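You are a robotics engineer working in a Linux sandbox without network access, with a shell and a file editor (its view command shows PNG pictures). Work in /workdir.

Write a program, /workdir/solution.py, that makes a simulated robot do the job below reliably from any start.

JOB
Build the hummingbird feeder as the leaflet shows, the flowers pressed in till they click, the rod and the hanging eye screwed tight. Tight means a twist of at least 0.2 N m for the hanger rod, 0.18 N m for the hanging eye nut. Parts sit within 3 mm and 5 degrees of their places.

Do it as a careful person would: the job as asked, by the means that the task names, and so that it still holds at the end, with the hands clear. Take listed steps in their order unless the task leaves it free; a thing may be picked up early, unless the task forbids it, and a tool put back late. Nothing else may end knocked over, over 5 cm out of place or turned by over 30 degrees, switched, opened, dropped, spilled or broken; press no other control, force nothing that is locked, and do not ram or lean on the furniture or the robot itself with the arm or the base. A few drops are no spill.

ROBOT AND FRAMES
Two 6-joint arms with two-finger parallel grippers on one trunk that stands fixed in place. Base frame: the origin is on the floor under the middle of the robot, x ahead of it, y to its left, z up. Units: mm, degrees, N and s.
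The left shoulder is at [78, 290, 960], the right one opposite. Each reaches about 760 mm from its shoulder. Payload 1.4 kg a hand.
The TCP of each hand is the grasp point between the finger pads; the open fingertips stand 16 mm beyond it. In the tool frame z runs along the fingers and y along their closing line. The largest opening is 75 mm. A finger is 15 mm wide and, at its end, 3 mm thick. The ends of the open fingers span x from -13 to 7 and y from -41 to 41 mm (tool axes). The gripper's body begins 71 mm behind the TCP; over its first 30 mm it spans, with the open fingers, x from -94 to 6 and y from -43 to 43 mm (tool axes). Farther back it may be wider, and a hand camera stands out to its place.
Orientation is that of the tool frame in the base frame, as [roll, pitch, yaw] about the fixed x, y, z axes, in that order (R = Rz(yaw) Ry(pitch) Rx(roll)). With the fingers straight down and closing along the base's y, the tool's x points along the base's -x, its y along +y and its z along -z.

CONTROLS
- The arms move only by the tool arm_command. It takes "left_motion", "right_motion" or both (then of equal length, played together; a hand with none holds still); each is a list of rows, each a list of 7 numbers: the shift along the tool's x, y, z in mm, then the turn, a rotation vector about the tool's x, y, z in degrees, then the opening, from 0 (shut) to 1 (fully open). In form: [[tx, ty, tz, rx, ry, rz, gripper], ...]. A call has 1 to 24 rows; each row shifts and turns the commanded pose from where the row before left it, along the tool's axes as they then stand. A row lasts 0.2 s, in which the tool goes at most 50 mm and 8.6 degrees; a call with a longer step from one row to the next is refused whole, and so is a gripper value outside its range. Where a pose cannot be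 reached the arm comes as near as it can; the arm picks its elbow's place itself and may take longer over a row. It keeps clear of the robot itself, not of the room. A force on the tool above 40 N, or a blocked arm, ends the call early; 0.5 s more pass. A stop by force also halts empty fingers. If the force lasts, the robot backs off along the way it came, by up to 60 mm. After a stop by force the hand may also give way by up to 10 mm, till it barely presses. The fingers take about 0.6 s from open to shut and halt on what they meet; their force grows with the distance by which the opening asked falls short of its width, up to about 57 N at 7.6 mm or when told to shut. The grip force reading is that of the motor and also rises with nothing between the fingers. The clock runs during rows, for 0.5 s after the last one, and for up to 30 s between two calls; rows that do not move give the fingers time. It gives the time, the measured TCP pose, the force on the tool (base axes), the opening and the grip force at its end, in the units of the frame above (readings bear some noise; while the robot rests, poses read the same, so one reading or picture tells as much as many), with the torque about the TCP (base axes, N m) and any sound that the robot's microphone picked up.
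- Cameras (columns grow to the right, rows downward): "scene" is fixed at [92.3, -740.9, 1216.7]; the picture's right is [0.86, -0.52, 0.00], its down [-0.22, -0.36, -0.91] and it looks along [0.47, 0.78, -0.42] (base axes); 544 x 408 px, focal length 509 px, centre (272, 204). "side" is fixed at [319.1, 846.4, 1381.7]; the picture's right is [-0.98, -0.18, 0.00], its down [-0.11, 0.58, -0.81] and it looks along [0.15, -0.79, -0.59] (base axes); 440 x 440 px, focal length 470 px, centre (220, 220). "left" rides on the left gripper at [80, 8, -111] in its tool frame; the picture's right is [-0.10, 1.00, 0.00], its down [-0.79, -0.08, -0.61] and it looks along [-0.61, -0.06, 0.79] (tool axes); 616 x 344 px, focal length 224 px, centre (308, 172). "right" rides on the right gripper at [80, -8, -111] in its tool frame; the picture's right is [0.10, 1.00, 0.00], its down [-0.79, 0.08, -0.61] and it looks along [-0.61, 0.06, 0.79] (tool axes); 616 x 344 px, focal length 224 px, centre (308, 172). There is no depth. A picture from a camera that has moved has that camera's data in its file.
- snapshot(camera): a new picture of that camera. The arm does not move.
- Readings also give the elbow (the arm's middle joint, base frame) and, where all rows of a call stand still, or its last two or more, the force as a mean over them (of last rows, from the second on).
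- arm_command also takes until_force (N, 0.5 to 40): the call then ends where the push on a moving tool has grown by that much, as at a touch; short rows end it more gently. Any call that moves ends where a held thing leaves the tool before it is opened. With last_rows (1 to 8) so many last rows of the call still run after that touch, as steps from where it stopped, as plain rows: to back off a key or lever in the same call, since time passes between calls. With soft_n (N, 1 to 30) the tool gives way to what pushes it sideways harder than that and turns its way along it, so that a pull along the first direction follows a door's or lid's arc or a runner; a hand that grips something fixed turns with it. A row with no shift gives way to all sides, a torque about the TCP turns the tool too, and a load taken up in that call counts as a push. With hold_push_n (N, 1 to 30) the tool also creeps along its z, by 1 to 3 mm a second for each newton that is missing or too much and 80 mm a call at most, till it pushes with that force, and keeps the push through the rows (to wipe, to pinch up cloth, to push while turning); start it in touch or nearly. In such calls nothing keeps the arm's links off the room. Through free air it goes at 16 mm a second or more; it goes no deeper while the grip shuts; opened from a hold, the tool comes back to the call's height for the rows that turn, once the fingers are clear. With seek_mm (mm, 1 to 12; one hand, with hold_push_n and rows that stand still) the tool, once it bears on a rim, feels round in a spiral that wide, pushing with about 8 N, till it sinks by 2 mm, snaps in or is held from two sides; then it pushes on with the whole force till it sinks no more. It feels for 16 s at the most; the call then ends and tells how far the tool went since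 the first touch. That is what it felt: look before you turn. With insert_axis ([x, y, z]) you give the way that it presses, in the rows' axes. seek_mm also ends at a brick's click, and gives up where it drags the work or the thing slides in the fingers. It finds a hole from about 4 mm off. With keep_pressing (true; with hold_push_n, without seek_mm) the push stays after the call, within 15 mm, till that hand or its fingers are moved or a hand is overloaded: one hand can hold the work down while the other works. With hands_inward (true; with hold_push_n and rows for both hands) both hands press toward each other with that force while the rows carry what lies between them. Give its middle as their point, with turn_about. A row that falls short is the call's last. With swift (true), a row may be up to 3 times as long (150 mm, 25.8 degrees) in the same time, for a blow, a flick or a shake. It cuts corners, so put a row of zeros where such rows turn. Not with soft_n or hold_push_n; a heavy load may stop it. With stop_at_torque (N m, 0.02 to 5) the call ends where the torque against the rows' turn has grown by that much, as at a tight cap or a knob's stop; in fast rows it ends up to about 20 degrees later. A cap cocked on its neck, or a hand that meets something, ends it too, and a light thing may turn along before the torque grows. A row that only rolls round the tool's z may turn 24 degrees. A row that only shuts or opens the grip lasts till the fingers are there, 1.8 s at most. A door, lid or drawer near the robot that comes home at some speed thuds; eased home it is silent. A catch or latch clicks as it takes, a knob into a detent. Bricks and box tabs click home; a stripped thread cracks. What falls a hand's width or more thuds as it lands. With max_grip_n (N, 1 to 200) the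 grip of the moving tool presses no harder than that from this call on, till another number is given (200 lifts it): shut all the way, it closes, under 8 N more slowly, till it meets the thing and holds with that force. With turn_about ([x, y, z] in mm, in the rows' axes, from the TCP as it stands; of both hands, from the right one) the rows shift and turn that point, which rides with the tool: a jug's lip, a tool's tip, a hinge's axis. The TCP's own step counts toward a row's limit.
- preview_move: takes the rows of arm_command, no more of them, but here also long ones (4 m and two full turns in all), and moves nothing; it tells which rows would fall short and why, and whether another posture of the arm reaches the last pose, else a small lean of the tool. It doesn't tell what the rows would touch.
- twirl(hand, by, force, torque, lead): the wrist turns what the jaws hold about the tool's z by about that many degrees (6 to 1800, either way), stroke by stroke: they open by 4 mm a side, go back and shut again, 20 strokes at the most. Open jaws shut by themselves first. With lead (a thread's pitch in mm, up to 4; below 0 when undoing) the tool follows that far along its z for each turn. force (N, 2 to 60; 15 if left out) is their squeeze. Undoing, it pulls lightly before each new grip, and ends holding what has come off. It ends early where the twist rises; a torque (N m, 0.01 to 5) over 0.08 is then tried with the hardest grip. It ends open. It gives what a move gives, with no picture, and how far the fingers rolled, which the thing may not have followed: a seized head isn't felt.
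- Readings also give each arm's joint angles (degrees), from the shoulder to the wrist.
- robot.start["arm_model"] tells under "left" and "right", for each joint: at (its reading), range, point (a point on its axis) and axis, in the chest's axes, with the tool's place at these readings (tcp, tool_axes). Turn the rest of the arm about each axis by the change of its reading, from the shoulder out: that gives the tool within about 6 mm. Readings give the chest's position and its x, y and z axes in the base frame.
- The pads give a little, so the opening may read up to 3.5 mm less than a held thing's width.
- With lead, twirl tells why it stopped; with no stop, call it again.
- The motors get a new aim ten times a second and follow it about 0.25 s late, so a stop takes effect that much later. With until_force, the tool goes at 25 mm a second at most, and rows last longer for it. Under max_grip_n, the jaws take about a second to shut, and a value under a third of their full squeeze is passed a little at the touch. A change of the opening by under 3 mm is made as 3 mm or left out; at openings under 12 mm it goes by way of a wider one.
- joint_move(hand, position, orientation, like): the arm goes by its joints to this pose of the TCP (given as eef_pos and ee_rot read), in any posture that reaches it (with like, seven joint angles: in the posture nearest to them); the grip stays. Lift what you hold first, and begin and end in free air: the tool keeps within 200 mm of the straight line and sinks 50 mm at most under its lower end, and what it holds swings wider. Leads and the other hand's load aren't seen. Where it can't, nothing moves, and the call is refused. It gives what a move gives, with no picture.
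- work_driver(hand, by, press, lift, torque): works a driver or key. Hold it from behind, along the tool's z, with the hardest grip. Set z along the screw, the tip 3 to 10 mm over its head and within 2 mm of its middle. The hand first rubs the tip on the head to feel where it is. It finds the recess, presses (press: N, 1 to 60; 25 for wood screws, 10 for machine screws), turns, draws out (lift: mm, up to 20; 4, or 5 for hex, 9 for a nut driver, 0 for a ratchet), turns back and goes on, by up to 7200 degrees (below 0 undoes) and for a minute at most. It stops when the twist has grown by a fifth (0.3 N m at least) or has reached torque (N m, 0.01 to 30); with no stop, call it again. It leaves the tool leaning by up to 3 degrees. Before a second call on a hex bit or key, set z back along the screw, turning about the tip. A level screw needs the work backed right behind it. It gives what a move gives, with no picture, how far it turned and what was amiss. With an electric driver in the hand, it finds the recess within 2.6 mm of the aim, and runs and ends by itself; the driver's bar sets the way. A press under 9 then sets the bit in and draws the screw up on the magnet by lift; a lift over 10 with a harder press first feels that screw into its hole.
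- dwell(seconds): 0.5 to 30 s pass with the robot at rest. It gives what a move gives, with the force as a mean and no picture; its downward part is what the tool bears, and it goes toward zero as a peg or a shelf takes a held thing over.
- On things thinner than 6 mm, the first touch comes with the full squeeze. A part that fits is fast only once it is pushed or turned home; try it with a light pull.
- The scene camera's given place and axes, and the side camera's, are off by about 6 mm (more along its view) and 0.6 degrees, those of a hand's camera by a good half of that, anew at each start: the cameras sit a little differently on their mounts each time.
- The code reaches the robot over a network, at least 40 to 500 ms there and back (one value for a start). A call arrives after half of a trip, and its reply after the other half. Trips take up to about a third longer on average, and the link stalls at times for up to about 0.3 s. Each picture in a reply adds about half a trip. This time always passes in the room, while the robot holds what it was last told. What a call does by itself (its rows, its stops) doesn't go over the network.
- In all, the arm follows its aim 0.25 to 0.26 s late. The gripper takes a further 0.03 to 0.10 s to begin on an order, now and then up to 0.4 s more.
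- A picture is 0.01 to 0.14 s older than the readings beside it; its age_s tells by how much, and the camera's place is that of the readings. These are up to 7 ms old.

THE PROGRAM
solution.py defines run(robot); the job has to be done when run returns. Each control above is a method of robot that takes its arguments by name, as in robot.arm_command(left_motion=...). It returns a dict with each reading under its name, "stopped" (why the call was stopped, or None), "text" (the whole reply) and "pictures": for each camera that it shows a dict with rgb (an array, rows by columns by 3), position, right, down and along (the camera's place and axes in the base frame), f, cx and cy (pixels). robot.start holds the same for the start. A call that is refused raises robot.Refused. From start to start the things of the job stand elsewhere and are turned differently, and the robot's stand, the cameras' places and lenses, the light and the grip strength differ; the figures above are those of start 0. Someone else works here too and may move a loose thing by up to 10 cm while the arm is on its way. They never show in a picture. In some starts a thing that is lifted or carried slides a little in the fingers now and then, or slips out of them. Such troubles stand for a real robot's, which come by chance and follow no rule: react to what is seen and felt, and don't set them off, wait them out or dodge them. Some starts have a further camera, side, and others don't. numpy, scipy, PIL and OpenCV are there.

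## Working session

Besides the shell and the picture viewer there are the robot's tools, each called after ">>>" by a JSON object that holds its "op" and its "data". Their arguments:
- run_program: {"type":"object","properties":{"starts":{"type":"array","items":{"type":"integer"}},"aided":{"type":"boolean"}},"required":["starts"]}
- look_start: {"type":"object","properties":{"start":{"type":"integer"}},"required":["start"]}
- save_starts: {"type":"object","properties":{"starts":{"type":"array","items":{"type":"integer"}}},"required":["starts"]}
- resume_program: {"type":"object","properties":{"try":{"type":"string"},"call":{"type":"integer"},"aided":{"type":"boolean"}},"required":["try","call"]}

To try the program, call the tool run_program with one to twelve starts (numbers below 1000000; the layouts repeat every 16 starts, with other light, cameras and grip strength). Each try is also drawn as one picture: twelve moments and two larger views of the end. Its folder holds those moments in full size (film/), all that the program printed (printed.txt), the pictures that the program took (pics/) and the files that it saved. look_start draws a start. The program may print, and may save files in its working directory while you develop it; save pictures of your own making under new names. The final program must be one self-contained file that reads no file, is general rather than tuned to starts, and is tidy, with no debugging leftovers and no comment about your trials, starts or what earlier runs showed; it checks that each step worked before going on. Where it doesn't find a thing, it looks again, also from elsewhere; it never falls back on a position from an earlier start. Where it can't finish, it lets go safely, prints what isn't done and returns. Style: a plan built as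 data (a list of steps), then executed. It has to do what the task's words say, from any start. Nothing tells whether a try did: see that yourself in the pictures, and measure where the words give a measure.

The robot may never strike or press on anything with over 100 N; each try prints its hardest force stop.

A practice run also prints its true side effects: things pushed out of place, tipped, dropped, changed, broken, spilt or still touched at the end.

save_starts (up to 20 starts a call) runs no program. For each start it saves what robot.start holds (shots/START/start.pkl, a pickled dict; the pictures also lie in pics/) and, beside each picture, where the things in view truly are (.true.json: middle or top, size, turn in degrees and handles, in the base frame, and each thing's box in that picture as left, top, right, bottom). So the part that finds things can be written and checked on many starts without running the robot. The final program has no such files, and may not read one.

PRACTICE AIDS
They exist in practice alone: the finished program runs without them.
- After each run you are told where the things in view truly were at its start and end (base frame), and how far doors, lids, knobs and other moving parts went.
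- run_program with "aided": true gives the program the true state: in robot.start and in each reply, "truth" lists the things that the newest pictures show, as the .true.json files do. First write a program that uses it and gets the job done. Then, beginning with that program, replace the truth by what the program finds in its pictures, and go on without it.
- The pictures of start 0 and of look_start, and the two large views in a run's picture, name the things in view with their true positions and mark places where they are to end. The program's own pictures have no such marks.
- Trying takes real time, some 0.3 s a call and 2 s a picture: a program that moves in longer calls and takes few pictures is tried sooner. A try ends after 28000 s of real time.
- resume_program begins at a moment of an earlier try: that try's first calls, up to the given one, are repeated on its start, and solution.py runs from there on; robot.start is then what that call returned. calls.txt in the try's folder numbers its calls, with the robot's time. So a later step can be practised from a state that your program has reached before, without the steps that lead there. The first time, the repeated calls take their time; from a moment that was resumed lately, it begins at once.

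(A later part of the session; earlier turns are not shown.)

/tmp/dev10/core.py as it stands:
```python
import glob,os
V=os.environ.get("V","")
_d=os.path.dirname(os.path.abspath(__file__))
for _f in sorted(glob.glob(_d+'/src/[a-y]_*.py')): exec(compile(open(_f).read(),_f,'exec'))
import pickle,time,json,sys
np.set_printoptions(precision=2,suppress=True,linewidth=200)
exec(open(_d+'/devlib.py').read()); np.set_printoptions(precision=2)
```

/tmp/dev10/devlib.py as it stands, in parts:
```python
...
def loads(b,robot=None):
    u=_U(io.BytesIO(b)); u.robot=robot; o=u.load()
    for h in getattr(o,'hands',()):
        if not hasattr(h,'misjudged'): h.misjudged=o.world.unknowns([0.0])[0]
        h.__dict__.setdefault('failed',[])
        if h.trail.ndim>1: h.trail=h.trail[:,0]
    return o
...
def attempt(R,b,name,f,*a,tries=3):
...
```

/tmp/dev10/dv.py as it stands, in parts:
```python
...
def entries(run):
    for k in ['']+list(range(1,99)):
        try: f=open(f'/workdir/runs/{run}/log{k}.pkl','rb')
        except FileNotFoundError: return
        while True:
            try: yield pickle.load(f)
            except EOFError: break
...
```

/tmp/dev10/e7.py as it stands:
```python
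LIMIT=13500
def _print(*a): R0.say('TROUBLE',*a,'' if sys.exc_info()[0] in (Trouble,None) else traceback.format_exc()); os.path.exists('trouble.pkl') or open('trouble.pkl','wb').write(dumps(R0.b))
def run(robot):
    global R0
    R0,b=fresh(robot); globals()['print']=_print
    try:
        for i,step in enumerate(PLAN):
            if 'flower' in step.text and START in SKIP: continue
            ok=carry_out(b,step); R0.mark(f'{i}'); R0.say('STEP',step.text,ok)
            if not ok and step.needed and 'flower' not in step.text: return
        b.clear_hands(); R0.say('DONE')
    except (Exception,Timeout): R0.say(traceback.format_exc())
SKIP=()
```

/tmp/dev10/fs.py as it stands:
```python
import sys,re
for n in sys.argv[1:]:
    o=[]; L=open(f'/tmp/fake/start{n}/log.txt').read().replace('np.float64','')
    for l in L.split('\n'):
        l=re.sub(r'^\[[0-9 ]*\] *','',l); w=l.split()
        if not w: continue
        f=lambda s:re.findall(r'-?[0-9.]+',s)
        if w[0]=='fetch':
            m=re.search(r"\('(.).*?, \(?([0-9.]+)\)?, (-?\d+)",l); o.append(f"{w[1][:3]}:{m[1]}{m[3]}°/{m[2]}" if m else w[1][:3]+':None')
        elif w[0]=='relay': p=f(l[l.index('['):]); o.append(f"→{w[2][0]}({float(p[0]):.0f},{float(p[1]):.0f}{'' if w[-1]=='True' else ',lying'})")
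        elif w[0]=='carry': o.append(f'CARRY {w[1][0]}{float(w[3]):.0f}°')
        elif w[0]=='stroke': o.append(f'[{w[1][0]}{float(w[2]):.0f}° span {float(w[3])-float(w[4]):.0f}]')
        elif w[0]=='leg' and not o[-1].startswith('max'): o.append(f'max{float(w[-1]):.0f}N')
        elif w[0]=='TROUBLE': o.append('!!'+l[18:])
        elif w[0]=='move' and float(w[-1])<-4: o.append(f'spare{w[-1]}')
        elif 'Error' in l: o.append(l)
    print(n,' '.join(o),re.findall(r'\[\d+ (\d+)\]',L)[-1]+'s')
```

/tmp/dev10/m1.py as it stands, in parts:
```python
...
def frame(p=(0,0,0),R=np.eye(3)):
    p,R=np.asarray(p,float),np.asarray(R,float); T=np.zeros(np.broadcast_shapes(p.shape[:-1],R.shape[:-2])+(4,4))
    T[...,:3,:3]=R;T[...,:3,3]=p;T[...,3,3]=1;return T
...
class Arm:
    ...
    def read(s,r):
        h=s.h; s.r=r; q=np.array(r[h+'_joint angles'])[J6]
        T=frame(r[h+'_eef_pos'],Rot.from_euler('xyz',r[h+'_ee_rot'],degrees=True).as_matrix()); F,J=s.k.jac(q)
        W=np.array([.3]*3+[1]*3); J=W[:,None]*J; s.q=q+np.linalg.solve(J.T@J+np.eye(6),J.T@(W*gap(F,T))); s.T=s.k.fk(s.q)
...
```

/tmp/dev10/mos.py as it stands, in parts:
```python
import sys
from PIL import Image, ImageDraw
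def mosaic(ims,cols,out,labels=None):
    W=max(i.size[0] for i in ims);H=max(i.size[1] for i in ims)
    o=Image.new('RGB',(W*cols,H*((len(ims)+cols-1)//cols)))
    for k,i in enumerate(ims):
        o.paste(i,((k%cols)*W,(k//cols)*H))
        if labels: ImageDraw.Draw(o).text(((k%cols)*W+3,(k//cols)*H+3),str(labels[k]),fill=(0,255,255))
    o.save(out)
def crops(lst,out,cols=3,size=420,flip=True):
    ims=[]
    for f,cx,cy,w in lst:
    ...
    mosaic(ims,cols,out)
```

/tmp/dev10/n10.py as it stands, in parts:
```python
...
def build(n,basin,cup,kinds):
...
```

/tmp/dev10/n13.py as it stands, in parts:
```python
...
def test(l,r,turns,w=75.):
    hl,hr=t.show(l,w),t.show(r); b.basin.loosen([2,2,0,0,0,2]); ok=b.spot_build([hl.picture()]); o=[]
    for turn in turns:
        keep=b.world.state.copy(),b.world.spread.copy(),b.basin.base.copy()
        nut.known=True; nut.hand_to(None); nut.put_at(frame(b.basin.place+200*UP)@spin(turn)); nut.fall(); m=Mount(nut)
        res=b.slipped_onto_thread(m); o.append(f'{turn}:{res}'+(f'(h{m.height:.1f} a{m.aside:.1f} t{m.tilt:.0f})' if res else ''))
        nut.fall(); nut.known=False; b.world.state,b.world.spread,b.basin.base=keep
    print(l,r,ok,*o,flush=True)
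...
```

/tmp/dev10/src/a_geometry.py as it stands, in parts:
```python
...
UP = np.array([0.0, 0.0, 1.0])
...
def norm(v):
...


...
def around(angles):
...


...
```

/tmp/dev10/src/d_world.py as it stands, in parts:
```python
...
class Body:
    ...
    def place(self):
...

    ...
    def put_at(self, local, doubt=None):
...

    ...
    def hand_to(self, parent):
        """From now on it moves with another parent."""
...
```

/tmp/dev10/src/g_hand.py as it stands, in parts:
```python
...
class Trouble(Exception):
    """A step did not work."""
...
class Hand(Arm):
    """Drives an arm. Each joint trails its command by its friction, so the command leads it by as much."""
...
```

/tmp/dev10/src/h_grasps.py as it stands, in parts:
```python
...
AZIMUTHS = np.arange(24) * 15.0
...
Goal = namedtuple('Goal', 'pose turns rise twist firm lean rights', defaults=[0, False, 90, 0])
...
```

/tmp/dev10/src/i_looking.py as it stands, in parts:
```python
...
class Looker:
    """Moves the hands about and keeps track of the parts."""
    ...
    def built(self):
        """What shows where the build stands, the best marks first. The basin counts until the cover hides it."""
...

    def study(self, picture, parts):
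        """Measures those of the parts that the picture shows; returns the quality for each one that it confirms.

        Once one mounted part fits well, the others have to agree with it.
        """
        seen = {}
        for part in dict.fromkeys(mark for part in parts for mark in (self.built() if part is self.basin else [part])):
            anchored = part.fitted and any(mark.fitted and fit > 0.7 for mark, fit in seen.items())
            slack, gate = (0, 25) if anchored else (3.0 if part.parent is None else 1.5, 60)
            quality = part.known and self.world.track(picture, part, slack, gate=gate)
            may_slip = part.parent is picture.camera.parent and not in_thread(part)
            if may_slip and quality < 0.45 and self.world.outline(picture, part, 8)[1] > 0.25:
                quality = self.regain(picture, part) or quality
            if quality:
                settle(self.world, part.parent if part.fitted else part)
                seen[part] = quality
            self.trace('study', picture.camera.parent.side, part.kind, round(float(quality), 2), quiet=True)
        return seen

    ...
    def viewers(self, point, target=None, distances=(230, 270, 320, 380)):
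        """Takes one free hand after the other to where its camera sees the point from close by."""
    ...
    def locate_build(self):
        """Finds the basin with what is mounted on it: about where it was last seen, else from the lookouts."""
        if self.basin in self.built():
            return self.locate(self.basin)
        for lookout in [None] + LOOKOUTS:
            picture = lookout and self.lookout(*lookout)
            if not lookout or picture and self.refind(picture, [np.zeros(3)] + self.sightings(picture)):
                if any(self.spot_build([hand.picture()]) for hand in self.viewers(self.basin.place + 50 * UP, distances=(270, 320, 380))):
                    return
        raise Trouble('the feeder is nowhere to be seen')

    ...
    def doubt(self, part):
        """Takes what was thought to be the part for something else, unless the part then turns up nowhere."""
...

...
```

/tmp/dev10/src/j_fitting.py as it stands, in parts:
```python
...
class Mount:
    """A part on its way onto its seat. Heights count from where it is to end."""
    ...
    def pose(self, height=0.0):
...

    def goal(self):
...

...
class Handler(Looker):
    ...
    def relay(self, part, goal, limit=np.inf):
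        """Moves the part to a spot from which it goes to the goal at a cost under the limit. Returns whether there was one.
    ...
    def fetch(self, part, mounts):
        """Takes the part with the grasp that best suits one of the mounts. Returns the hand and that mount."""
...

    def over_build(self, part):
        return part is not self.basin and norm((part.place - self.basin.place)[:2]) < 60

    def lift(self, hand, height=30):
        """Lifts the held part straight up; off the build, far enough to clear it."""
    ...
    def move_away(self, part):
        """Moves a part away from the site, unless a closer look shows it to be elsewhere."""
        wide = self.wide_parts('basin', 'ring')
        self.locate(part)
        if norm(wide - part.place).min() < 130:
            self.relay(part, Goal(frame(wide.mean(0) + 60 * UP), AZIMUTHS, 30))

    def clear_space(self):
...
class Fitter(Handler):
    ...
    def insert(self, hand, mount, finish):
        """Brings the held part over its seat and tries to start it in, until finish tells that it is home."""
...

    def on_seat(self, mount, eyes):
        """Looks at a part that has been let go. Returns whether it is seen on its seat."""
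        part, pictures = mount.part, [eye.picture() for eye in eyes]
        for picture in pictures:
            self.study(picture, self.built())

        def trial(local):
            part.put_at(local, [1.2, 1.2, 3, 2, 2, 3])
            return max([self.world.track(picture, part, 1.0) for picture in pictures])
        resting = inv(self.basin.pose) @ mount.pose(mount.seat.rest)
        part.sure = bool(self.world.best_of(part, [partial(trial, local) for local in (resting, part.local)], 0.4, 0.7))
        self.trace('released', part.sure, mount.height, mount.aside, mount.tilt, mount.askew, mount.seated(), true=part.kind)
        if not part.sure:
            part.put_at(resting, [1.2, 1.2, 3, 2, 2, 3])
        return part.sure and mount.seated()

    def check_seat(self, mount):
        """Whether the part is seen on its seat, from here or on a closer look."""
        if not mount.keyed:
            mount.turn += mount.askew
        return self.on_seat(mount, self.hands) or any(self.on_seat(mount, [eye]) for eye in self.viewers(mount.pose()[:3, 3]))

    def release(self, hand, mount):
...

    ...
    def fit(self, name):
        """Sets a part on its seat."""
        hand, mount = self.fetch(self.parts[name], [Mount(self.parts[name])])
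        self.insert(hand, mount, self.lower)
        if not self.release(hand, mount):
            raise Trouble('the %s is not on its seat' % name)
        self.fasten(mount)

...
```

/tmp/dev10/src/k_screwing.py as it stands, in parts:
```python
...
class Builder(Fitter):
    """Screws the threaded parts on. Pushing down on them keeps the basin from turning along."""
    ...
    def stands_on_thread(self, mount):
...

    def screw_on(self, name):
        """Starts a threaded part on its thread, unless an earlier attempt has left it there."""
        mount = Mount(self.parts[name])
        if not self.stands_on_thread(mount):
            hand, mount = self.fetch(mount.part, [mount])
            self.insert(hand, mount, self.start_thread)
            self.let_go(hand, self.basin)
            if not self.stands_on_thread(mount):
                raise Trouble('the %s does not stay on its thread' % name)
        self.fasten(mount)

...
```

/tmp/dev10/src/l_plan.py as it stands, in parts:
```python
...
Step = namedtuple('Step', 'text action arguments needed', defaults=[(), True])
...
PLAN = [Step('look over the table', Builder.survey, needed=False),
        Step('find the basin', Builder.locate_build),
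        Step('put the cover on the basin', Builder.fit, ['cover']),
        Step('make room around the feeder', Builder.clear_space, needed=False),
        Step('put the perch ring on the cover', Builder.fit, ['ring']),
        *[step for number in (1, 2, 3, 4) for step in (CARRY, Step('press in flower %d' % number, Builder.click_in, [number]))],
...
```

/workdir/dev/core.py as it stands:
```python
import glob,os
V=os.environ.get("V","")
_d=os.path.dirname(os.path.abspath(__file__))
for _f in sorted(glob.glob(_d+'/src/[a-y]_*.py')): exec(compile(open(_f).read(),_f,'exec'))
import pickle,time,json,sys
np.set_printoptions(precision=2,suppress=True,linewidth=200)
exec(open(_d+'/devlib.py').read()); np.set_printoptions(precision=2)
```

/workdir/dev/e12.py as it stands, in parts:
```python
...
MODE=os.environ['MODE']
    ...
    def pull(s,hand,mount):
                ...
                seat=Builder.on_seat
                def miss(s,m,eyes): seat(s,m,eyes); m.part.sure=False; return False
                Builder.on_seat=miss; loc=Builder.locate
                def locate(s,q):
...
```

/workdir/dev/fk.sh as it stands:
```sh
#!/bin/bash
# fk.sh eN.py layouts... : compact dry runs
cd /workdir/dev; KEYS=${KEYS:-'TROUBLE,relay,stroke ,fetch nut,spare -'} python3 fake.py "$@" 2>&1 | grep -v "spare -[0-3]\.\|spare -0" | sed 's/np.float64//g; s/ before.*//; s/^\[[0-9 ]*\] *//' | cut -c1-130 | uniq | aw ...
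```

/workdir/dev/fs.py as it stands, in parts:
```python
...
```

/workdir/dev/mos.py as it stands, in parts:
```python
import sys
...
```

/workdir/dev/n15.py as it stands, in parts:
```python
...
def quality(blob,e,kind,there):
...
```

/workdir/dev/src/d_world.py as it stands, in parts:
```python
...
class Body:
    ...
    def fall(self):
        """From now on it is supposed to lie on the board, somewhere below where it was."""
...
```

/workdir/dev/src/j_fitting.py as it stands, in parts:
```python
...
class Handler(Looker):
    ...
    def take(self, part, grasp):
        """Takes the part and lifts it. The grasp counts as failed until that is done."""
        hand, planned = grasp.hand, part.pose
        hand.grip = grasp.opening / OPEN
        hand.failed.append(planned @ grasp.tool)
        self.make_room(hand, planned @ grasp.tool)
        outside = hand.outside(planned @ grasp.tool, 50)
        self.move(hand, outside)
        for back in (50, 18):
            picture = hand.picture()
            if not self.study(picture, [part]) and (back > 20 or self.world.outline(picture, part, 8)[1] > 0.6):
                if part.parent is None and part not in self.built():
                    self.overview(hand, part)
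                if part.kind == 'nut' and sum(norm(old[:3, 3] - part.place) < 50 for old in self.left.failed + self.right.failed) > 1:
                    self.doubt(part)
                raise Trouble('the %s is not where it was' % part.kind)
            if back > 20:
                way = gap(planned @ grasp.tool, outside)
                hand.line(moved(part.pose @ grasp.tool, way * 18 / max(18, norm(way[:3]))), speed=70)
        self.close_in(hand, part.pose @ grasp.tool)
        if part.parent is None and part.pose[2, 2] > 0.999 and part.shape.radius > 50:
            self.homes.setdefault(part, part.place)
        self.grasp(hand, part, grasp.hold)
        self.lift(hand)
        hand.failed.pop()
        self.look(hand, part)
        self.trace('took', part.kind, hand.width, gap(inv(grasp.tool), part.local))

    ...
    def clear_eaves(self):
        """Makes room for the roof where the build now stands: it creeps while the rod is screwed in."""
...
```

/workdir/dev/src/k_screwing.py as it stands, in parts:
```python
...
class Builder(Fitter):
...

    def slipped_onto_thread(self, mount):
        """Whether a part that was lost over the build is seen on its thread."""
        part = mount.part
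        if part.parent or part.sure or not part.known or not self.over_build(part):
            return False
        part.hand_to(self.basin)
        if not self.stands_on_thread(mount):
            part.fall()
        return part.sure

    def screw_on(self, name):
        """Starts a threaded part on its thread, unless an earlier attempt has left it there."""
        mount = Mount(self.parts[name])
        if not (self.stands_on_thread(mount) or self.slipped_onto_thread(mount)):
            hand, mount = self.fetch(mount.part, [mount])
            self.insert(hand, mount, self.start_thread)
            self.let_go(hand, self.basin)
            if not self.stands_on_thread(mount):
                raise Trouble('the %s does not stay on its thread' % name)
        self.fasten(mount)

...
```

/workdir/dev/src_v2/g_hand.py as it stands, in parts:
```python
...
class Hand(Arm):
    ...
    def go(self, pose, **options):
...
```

```bash
cd /workdir/dev; python3 - <<'E'
def ed(f,a,b):
    p='src/'+f; s=open(p).read(); assert s.count(a)==1,(f,a,s.count(a)); open(p,'w').write(s.replace(a,b))
s=open('src/k_screwing.py').read(); ed('k_screwing.py',s[s.index('    def slipped_onto_thread'):s.index('    def screw_on')],'')
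ed('k_screwing.py','self.stands_on_thread(mount) or self.slipped_onto_thread(mount)','self.reclaim(mount) or self.stands_on_thread(mount)')
ed('j_fitting.py','''    def on_seat(self, mount, eyes):
        """Looks at a part that has been let go. Returns whether it is seen on its seat."""''','''    def on_seat(self, mount, eyes, least):
        """Looks at a part that has been let go. Returns whether it is seen on its seat, with at least that quality."""''')
ed('j_fitting.py','(resting, part.local)], 0.4, 0.7))','(resting, part.local)], least, 0.7))')
ed('j_fitting.py','def check_seat(self, mount):','def check_seat(self, mount, least=0.4):')
ed('j_fitting.py','''        return self.on_seat(mount, self.hands) or any(self.on_seat(mount, [eye]) for eye in self.viewers(mount.pose()[:3, 3]))
''','''        return self.on_seat(mount, self.hands, least) or any(self.on_seat(mount, [eye], least) for eye in self.viewers(mount.pose()[:3, 3]))

    def reclaim(self, mount):
        """Looks on its seat for a part that was lost over the build. Returns whether it clearly sits there."""
        part = mount.part
        if part.parent or part.sure or not part.known or not self.over_build(part):
            return False
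        part.hand_to(self.basin)
        seated = self.check_seat(mount, 0.6)
        if not part.sure:
            part.fall()
        return seated
''')
ed('j_fitting.py','''        """Sets a part on its seat."""
        hand, mount = self.fetch(self.parts[name], [Mount(self.parts[name])])
        self.insert(hand, mount, self.lower)
        if not self.release(hand, mount):
            raise Trouble('the %s is not on its seat' % name)
''','''        """Sets a part on its seat, unless it has slipped onto it in an earlier attempt."""
        mount = Mount(self.parts[name])
        if not self.reclaim(mount):
            hand, mount = self.fetch(mount.part, [mount])
            self.insert(hand, mount, self.lower)
            if not self.release(hand, mount):
                raise Trouble('the %s is not on its seat' % name)
''')
ed('j_fitting.py','''                if part.kind == 'nut' and sum(norm(old[:3, 3] - part.place) < 50 for old in self.left.failed + self.right.failed) > 1:
                    self.doubt(part)
''','''                    if part.kind == 'nut' and sum(norm(old[:3, 3] - part.place) < 50 for old in self.left.failed + self.right.failed) > 1:
                        self.doubt(part)
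''')
ed('j_fitting.py','''            self.relay(part, Goal(frame(wide.mean(0) + 60 * UP), AZIMUTHS, 30))
''','''            self.relay(part, Mount(part).goal() if self.parts['rod'].fitted else Goal(frame(wide.mean(0) + 60 * UP), AZIMUTHS, 30))
''')
E
sed -i 's/res=b.slipped_onto_thread(m)/res=b.reclaim(m)/; s/test(.505l.,.539r.,T); //' n13.py
sed -i 's/def miss(s,m,eyes): seat(s,m,eyes)/def miss(s,m,eyes,least): seat(s,m,eyes,least)/' e12.py
cat >> e12.py <<'E'
if MODE=='slipfit':
    _lower,_once=Builder.lower,set()
    def lower(s,hand,mount):
        r=_lower(s,hand,mount)
        if mount.part not in _once:
            _once.add(mount.part); hand.held=None; mount.part.fall(); raise Trouble('the %s slipped out'%mount.part.kind)
        return r
    Builder.lower=lower
if MODE=='near':
    def _put(b,kind,az,r):
        p=b.parts[kind]; p.put_at(frame(np.r_[(b.basin.place+r*around(az))[:2],p.place[2]],p.pose[:3,:3]))
    az=float(os.environ['AZ'])+25*(START%3-1)
    PLAN.insert([s.text for s in PLAN].index('screw the hanger rod tight')+1,Step('near',lambda b:(_put(b,'cup',az,135),_put(b,'nut',az+(50 if START%2 else -50),125))))
E
python3 n13.py | tail -11
for m in creep; do echo $m; MODE=$m KEYS='Trace,Error,DONE' ./fk.sh e12.py 10; python3 fs.py 10; done
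for m in slip fell ghost slipfit; do echo $m; MODE=$m KEYS='Trace,Error,DONE' ./fk.sh e12.py 4 9; python3 fs.py 4 | cut -c1-900; done
```

```text
505l True [465.11 189.16 745.82]
bare rod
505l 507r True 0:False 30:False 60:False 90:False 120:False 150:False
505l 483r True 0:False 30:False 60:False 90:False 120:False 150:False
482l 483r True 0:False 30:False 60:False 90:False 120:False 150:False
nut on rod
559l 574r True 0:True(h6.3 a0.2 t2) 30:False 60:True(h6.4 a0.1 t1) 90:False 120:False 150:True(h6.4 a0.2 t2)
570l 574r True 0:False 30:False 60:False 90:False 120:False 150:False
593l 580r True 0:True(h6.2 a0.5 t2) 30:True(h5.7 a0.2 t4) 60:False 90:True(h5.8 a0.3 t4) 120:True(h6.2 a0.5 t1) 150:True(h5.7 a0.3 t2)
595l 580r True 0:False 30:False 60:False 90:False 120:False 150:False
599l 580r False 0:False 30:False 60:False 90:False 120:False 150:False
creep
DONE; == 10 824s cpu 25; 
10 cov:l0°/0.1 →l(426,509) rin:l15°/3.3 flo:l0°/1.2 flo:l0°/1.3 flo:l23°/2.7 flo:l23°/4.3 rod:l53°/63.5 →l(426,509) rod:l8°/0.1 [l0° span 225] max35N →l(438,500) roo:l30°/2.9 cup:l15°/0.4 nut:None →r(433,-72) nut:l15°/2.5 [l15° span 158] max31N 824s
slip
DONE; == 4 840s cpu 25; 
DONE; == 9 891s cpu 20; 
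4 cov:l0°/0.1 rin:l15°/3.1 flo:l0°/1.2 flo:l0°/1.3 flo:l0°/1.6 flo:l30°/7.4 →l(431,437) flo:l8°/1.3 rod:r53°/63.7 →l(448,507) rod:l15°/0.3 !!start the hanger rod on its thread: the rod slipped out.  [l8° span 225] max32N roo:l30°/3.3 cup:l38°/12.5 →l(424,458) cup:l15°/0.4 nut:None →r(424,-72) nut:l15°/2.4 !!start the hanging eye on its thread: the nut slipped out.  [l8° span 165] max35N 840s
fell
DONE; == 4 941s cpu 29; 
DONE; == 9 1008s cpu 29; 
4 cov:l0°/0.1 rin:l15°/3.1 flo:l0°/1.2 flo:l0°/1.3 flo:l0°/1.6 flo:l30°/7.4 →l(431,437) flo:l8°/1.3 rod:r53°/63.7 →l(448,507) rod:l15°/0.3 !!start the hanger rod on its thread: the rod slipped out.  !! rod None False [477.83 169.94 743.58] rod:l15°/0.4 [l8° span 225] max32N roo:l30°/3.4 cup:l38°/12.5 →l(424,458) cup:l15°/0.4 nut:None →r(424,-72) nut:l15°/2.3 !!start the hanging eye on its thread: the nut slipped out.  !! nut None False [477.16 169.69 744.04] nut:l15°/2.4 [l8° span 165] max35N 941s
ghost
DONE; == 4 839s cpu 27; 
DONE; == 9 910s cpu 27; 
4 cov:l0°/0.1 rin:l15°/3.1 flo:l0°/1.2 flo:l0°/1.3 flo:l0°/1.6 flo:l30°/7.4 →l(431,437) flo:l8°/1.3 rod:r53°/63.7 →l(448,507) rod:l15°/0.3 [l8° span 225] max32N roo:l30°/3.3 cup:l38°/12.5 →l(424,458) cup:l15°/0.4 nut:None →r(424,-72) !!start the hanging eye on its thread: the nut is not where it was.  nut:None →r(424,-72) !!rray([ 522.52, -283.96,  747.  ])] !!start the hanging eye on its thread: the nut is not where it was.  nut:l15°/2.4 [l8° span 165] max35N 839s
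slipfit
; == 4 336s cpu 36; 
; == 9 336s cpu 37; 
4 cov:l0°/0.1 !!put the cover on the basin: the cover slipped out.  !!put the cover on the basin: the basin is nowhere to be seen.  !!put the cover on the basin: the basin is nowhere to be seen.  !!put the cover on the basin: the basin is nowhere to be seen.  !!put the cover on the basin: the basin is nowhere to be seen.  !!put the cover on the basin: the basin is nowhere to be seen.  !!put the cover on the basin: the basin is nowhere to be seen.  !!put the cover on the basin: the basin is nowhere to be seen.  336s
```

```bash
cd /workdir/dev; cp e12.py /tmp/dev10/; L="0 1 2 6 9 11"; echo new; AZ=-10 MODE=near KEYS='Trace,Error,DONE' ./fk.sh e12.py $L | tr '\n' ' '; echo; python3 fs.py $L | sed 's/.*max\([0-9]*N.*roo:\)/\1/' | cut -c1-420
```

```text
new
DONE; == 0 855s cpu 28;  DONE; == 1 816s cpu 25;  DONE; == 2 845s cpu 41;  DONE; == 6 842s cpu 21;  DONE; == 9 884s cpu 23;  DONE; == 11 840s cpu 32;  
37N →l(545,20) roo:l23°/1.6 cup:l23°/0.8 nut:None →l(537,51) nut:l15°/2.6 [l8° span 225] max38N 855s
38N →l(397,497) roo:l30°/2.3 cup:l15°/0.3 nut:None →l(391,505) nut:l15°/2.2 [l0° span 225] max39N 816s
33N →l(446,454) →l(506,-94,lying) roo:l30°/2.3 cup:l15°/0.3 nut:None →l(450,518) nut:l15°/2.2 [l8° span 195] max36N 845s
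32N →l(530,80) roo:l45°/15.3 cup:l15°/0.6 nut:None →l(527,47) nut:l15°/2.5 [l8° span 158] max35N 842s
36N →l(486,39) roo:l45°/15.2 →l(476,-176) roo:l38°/5.5 cup:l15°/3.3 nut:l15°/2.2 [l8° span 218] max38N 884s
31N →l(456,414) roo:l23°/1.5 cup:l15°/0.5 nut:None →l(437,411,lying) nut:l73°/172.8 →l(456,408) nut:l15°/2.4 [l15° span 150] max30N 840s
```

```bash
cd /workdir/dev; python3 - <<'E'
def ed(f,a,b):
    p='src/'+f; s=open(p).read(); assert s.count(a)==1,(f,a,s.count(a)); open(p,'w').write(s.replace(a,b))
o='''    def over_build(self, part):
        return part is not self.basin and norm((part.place - self.basin.place)[:2]) < 60

'''
ed('j_fitting.py',o,'')
ed('i_looking.py','    def study(self, picture, parts):',o+'    def study(self, picture, parts):')
ed('i_looking.py','''        if self.basin in self.built():
            return self.locate(self.basin)
''','''        if self.basin in self.built() and not self.over_build(self.parts['cover']):
            return self.locate(self.basin)
''')
ed('j_fitting.py','self.check_seat(mount, 0.6)','self.check_seat(mount, 0.55)')
E
python3 n13.py | tail -10
MODE=slipfit KEYS='Trace,Error,DONE' ./fk.sh e12.py 4 9; python3 fs.py 4 9 | cut -c1-1000
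```

```text
bare rod
505l 507r True 0:False 30:False 60:False 90:False 120:False 150:False
505l 483r True 0:False 30:False 60:False 90:False 120:False 150:False
482l 483r True 0:False 30:False 60:False 90:False 120:False 150:False
nut on rod
559l 574r True 0:True(h6.3 a0.2 t2) 30:False 60:True(h6.4 a0.1 t1) 90:False 120:False 150:True(h6.4 a0.2 t2)
570l 574r True 0:False 30:False 60:False 90:False 120:False 150:False
593l 580r True 0:True(h6.2 a0.5 t2) 30:True(h5.7 a0.2 t4) 60:True(h5.6 a0.2 t4) 90:True(h5.8 a0.3 t4) 120:True(h6.2 a0.5 t1) 150:True(h5.7 a0.3 t2)
595l 580r True 0:False 30:False 60:False 90:False 120:False 150:False
599l 580r False 0:False 30:False 60:False 90:False 120:False 150:False
DONE; == 4 879s cpu 26; 
DONE; == 9 915s cpu 21; 
4 cov:l0°/0.1 !!put the cover on the basin: the cover slipped out.  rin:l15°/3.1 !!put the perch ring on the cover: the ring slipped out.  flo:l0°/1.2 flo:l0°/1.3 flo:l0°/1.6 flo:l30°/7.4 →l(431,437) flo:l8°/1.3 rod:r53°/63.7 →l(448,507) rod:l15°/0.3 [l8° span 225] max32N roo:l30°/3.3 !!slide the rain roof onto the rod: the roof slipped out.  cup:l38°/12.5 →l(424,458) cup:l15°/0.4 !!slide the ant moat onto the rod: the cup slipped out.  nut:None →r(424,-72) nut:l15°/2.4 [l8° span 165] max35N 879s
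9 cov:l8°/0.1 !!put the cover on the basin: the cover slipped out.  rin:r30°/5.0 !!put the perch ring on the cover: the ring slipped out.  CARRY l8° flo:l0°/1.2 flo:l0°/1.2 flo:l8°/1.4 flo:l53°/67.0 →r(455,91) flo:l0°/1.3 rod:None →r(455,91) rod:l8°/0.1 [l0° span 225] max36N roo:l45°/15.2 →l(476,-176) roo:l38°/5.5 !!slide the rain roof onto the rod: the roof slipped out.  cup:l15°/0.3 !!slide the ant moat onto the rod: the cup slipped out.  nut:None →r(455,91) nut:l15°/2.3 [l8° span 218] max38N 915s
```

```bash
cd /workdir/dev; python3 - <<'E'
def ed(f,a,b):
    p='src/'+f; s=open(p).read(); assert s.count(a)==1,(f,a,s.count(a)); open(p,'w').write(s.replace(a,b))
ed('i_looking.py','return part is not self.basin and norm((part.place','return part.known and part is not self.basin and norm((part.place')
ed('j_fitting.py','part.parent or part.sure or not part.known or not self.over_build(part)','part.parent or part.sure or not self.over_build(part)')
E
python3 final.py solution_v11.py; diff solution_v10.py solution_v11.py; python3 -m pyflakes solution_v11.py 2>&1 | head; awk 'length>150' solution_v11.py | wc -l; awk 'length>150' solution_v10.py | wc -l
rm -rf /tmp/devc; mkdir -p /tmp/devc/src; cp *.py /tmp/devc/; cp solution_v11.py /tmp/devc/src/a_all.py
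cd /tmp/devc; KEYS='TROUBLE,Trace,Error,DONE' python3 fake.py e7.py 0 1 2 3 4 5 6 7 8 9 10 11 12 13 14 15 | sed 's/^\[[0-9 ]*\] *//' | tr '\n' ' '; echo; grep -o '[0-9]*s$' /tmp/old.txt | tr '\n' ' '
```

```text
unused contour eye
2483 lines, longest 150
542a543,548
>     def fall(self):
>         """From now on it is supposed to lie on the board, somewhere below where it was."""
>         self.hand_to(None)
>         self.put_at(raised(self.pose, self.world.board - put(self.pose, self.shape.cloud)[:, 2].min()), [20, 20, 5, 10, 10, 0])
>         self.sure = False
> 
1116c1122,1123
<             part = self.lose()
---
>             part, self.held = self.held, None
>             part.fall()
1120,1126d1126
<     def lose(self):
<         part, self.held = self.held, None
<         part.hand_to(None)
<         part.put_at(raised(part.pose, self.world.board - put(part.pose, part.shape.cloud)[:, 2].min()), [20, 20, 5, 10, 10, 0])
<         part.sure = False
<         return part
< 
1499a1500,1502
>     def over_build(self, part):
>         return part.known and part is not self.basin and norm((part.place - self.basin.place)[:2]) < 60
> 
1698c1701
<         if self.basin in self.built():
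---
>         if self.basin in self.built() and not self.over_build(self.parts['cover']):
1938a1942,1943
>                     if part.kind == 'nut' and sum(norm(old[:3, 3] - part.place) < 50 for old in self.left.failed + self.right.failed) > 1:
>                         self.doubt(part)
1951,1953d1955
<     def over_build(self, part):
<         return part is not self.basin and norm((part.place - self.basin.place)[:2]) < 60
< 
2011c2013
<         """Sets down what the hand holds at a free spot, or else where it was taken."""
---
>         """Sets down what the hand holds at a free spot, if possible away from the board's edges, or else where it was taken."""
2013a2016
>         rests = sorted(rests, key=lambda rest: norm(self.inland(rest.pose[:3, 3]) - rest.pose[:3, 3]) > 45)
2028c2031
<             self.relay(part, Goal(frame(wide.mean(0) + 60 * UP), AZIMUTHS, 30))
---
>             self.relay(part, Mount(part).goal() if self.parts['rod'].fitted else Goal(frame(wide.mean(0) + 60 * UP), AZIMUTHS, 30))
2030,2037c2033,2038
<     def clear_space(self):
<         """Picks the site for finishing the feeder, and moves those parts away that no hand could take once it grows there."""
<         costs = {part: self.choose(part, part.pose, Goal(part.pose, [0.0], 30)) for part in self.small_parts()}
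<         hemmed_in = any(grasp is None and norm(part.place - self.basin.place) < 150 for part, grasp in costs.items())
<         home = self.inland(self.homes.get(self.parts['cover'], self.basin.place))
<         if hemmed_in or self.stretch(self.basin.place) > max(EASY_REACH, self.stretch(home) + 25):
<             self.site = home
<         for part, now in costs.items():
---
>     def lifting_grasp(self, part, extra=np.zeros((0, 3))):
>         return self.choose(part, part.pose, Goal(part.pose, [0.0], 30), extra)
> 
>     def free_parts(self):
>         """Moves those parts away that would be hard to take once the feeder has grown."""
>         for part, now in [(part, self.lifting_grasp(part)) for part in self.small_parts()]:
2040c2041
<                 later = self.choose(part, part.pose, Goal(part.pose, [0.0], 30), wide)
---
>                 later = self.lifting_grasp(part, wide)
2043a2045,2057
>     def clear_space(self):
>         """Picks the site for finishing the feeder, and makes room there."""
>         hemmed_in = any(norm(part.place - self.basin.place) < 150 and not self.lifting_grasp(part) for part in self.small_parts())
>         home = self.inland(self.homes.get(self.parts['cover'], self.basin.place))
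>         if hemmed_in or self.stretch(self.basin.place) > max(EASY_REACH, self.stretch(home) + 25):
>             self.site = home
>         self.free_parts()
> 
>     def clear_eaves(self):
>         """Makes room for the roof where the build now stands: it creeps while the rod is screwed in."""
>         self.site = None
>         self.free_parts()
> 
2152,2153c2166,2167
<     def on_seat(self, mount, eyes):
<         """Looks at a part that has been let go. Returns whether it is seen on its seat."""
---
>     def on_seat(self, mount, eyes, least):
>         """Looks at a part that has been let go. Returns whether it is seen on its seat, with at least that quality."""
2162c2176
<         part.sure = bool(self.world.best_of(part, [partial(trial, local) for local in (resting, part.local)], 0.4, 0.7))
---
>         part.sure = bool(self.world.best_of(part, [partial(trial, local) for local in (resting, part.local)], least, 0.7))
2167c2181
<     def check_seat(self, mount):
---
>     def check_seat(self, mount, least=0.4):
2171c2185,2196
<         return self.on_seat(mount, self.hands) or any(self.on_seat(mount, [eye]) for eye in self.viewers(mount.pose()[:3, 3]))
---
>         return self.on_seat(mount, self.hands, least) or any(self.on_seat(mount, [eye], least) for eye in self.viewers(mount.pose()[:3, 3]))
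> 
>     def reclaim(self, mount):
>         """Looks on its seat for a part that was lost over the build. Returns whether it clearly sits there."""
>         part = mount.part
>         if part.parent or part.sure or not self.over_build(part):
>             return False
>         part.hand_to(self.basin)
>         seated = self.check_seat(mount, 0.55)
>         if not part.sure:
>             part.fall()
>         return seated
2185,2189c2210,2216
<         """Sets a part on its seat."""
<         hand, mount = self.fetch(self.parts[name], [Mount(self.parts[name])])
<         self.insert(hand, mount, self.lower)
<         if not self.release(hand, mount):
<             raise Trouble('the %s is not on its seat' % name)
---
>         """Sets a part on its seat, unless it has slipped onto it in an earlier attempt."""
>         mount = Mount(self.parts[name])
>         if not self.reclaim(mount):
>             hand, mount = self.fetch(mount.part, [mount])
>             self.insert(hand, mount, self.lower)
>             if not self.release(hand, mount):
>                 raise Trouble('the %s is not on its seat' % name)
2295c2322
<         if not self.stands_on_thread(mount):
---
>         if not (self.reclaim(mount) or self.stands_on_thread(mount)):
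2425a2453
>         Step('make room for the rain roof', Builder.clear_eaves, needed=False),
python3.13: No module named pyflakes
0
0
DONE == 0 820s cpu 21 DONE == 1 784s cpu 22 DONE == 2 788s cpu 23 DONE == 3 862s cpu 23 DONE == 4 832s cpu 25 DONE == 5 789s cpu 22 DONE == 6 819s cpu 20 DONE == 7 809s cpu 21 DONE == 8 816s cpu 35 DONE == 9 884s cpu 22 DONE == 10 815s cpu 22 DONE == 11 824s cpu 23 DONE == 12 886s cpu 23 DONE == 13 857s cpu 22 DONE == 14 880s cpu 25 DONE == 15 865s cpu 25 
820s 784s 788s 862s 832s 789s 819s 809s 816s 884s 815s 824s 886s 857s 880s 865s 
```

```bash
cd /workdir/dev; cat > n16.py <<'E'
from dv import *
Looker.trace=Hand.trace=lambda *a,**k:None
def scan(run):
    for e in entries(run):
        if e[0]=='snapshot' and e[4] is not None:
            b=loads(e[4])
            if b.twists['rod'][-1]>.26 and not b.parts['roof'].fitted and not any(h.held for h in b.hands): last=e[4]
            if b.parts['roof'].carried: break
    else: return run,None
    b=loads(last); o=[]; b.world.doubted=[]; b.locate=lambda p:None
    b.take=lambda p,g:o.append((p.kind,p.place.round().tolist(),g.hand.side,round(float(g.cost),1))); b.set_down=lambda h,g:o.append(g.pose[:3,3].round().tolist())
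    t=time.process_time(); b.clear_eaves(); return run,o,round(time.process_time()-t,1)
if __name__=='__main__':
    from multiprocessing import Pool
    with Pool(2) as Q:
        for r in Q.imap(scan,[f'022_start{n}' for n in (304,305,306,307,308,312,313,314,317,324,328)]): print(r,flush=True)
E
timeout 300 python3 n16.py; grep -n "def contour\|def eye\|\.contour\b" solution_v11.py | head; grep -c "trace" solution_v11.py; grep -n "open(\|pickle\|^import\|^from" solution_v11.py
```

```text
('022_start304', [], 0.2)
('022_start305', [], 0.2)
('022_start306', [], 0.4)
('022_start307', [], 0.1)
('022_start308', [], 0.4)
('022_start312', [], 0.9)
('022_start313', [], 0.1)
('022_start314', [], 0.2)
('022_start317', [], 0.2)
('022_start324', [], 0.3)
('022_start328', [], 1.0)
179:    def contour(eye, step):
201:    def contour(eye, step):
210:    def contour(eye, step):
233:def eye_loop(step):
240:    def contour(eye, step):
0
7:from collections import namedtuple
8:from contextlib import suppress
9:from functools import cached_property, partial
11:import cv2
12:import numpy as np
13:from scipy.spatial import ConvexHull
14:from scipy.spatial.transform import Rotation
```

```bash
cd /workdir; cp dev/solution_v11.py solution.py; cp -r dev/src dev/src_v11; python3 -B -c "import solution; print(len(solution.PLAN), 'steps', callable(solution.run))"; rm -rf __pycache__; ls
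```

```text
21 steps True
dev
pics
runs
shots
solution.py
start0
```

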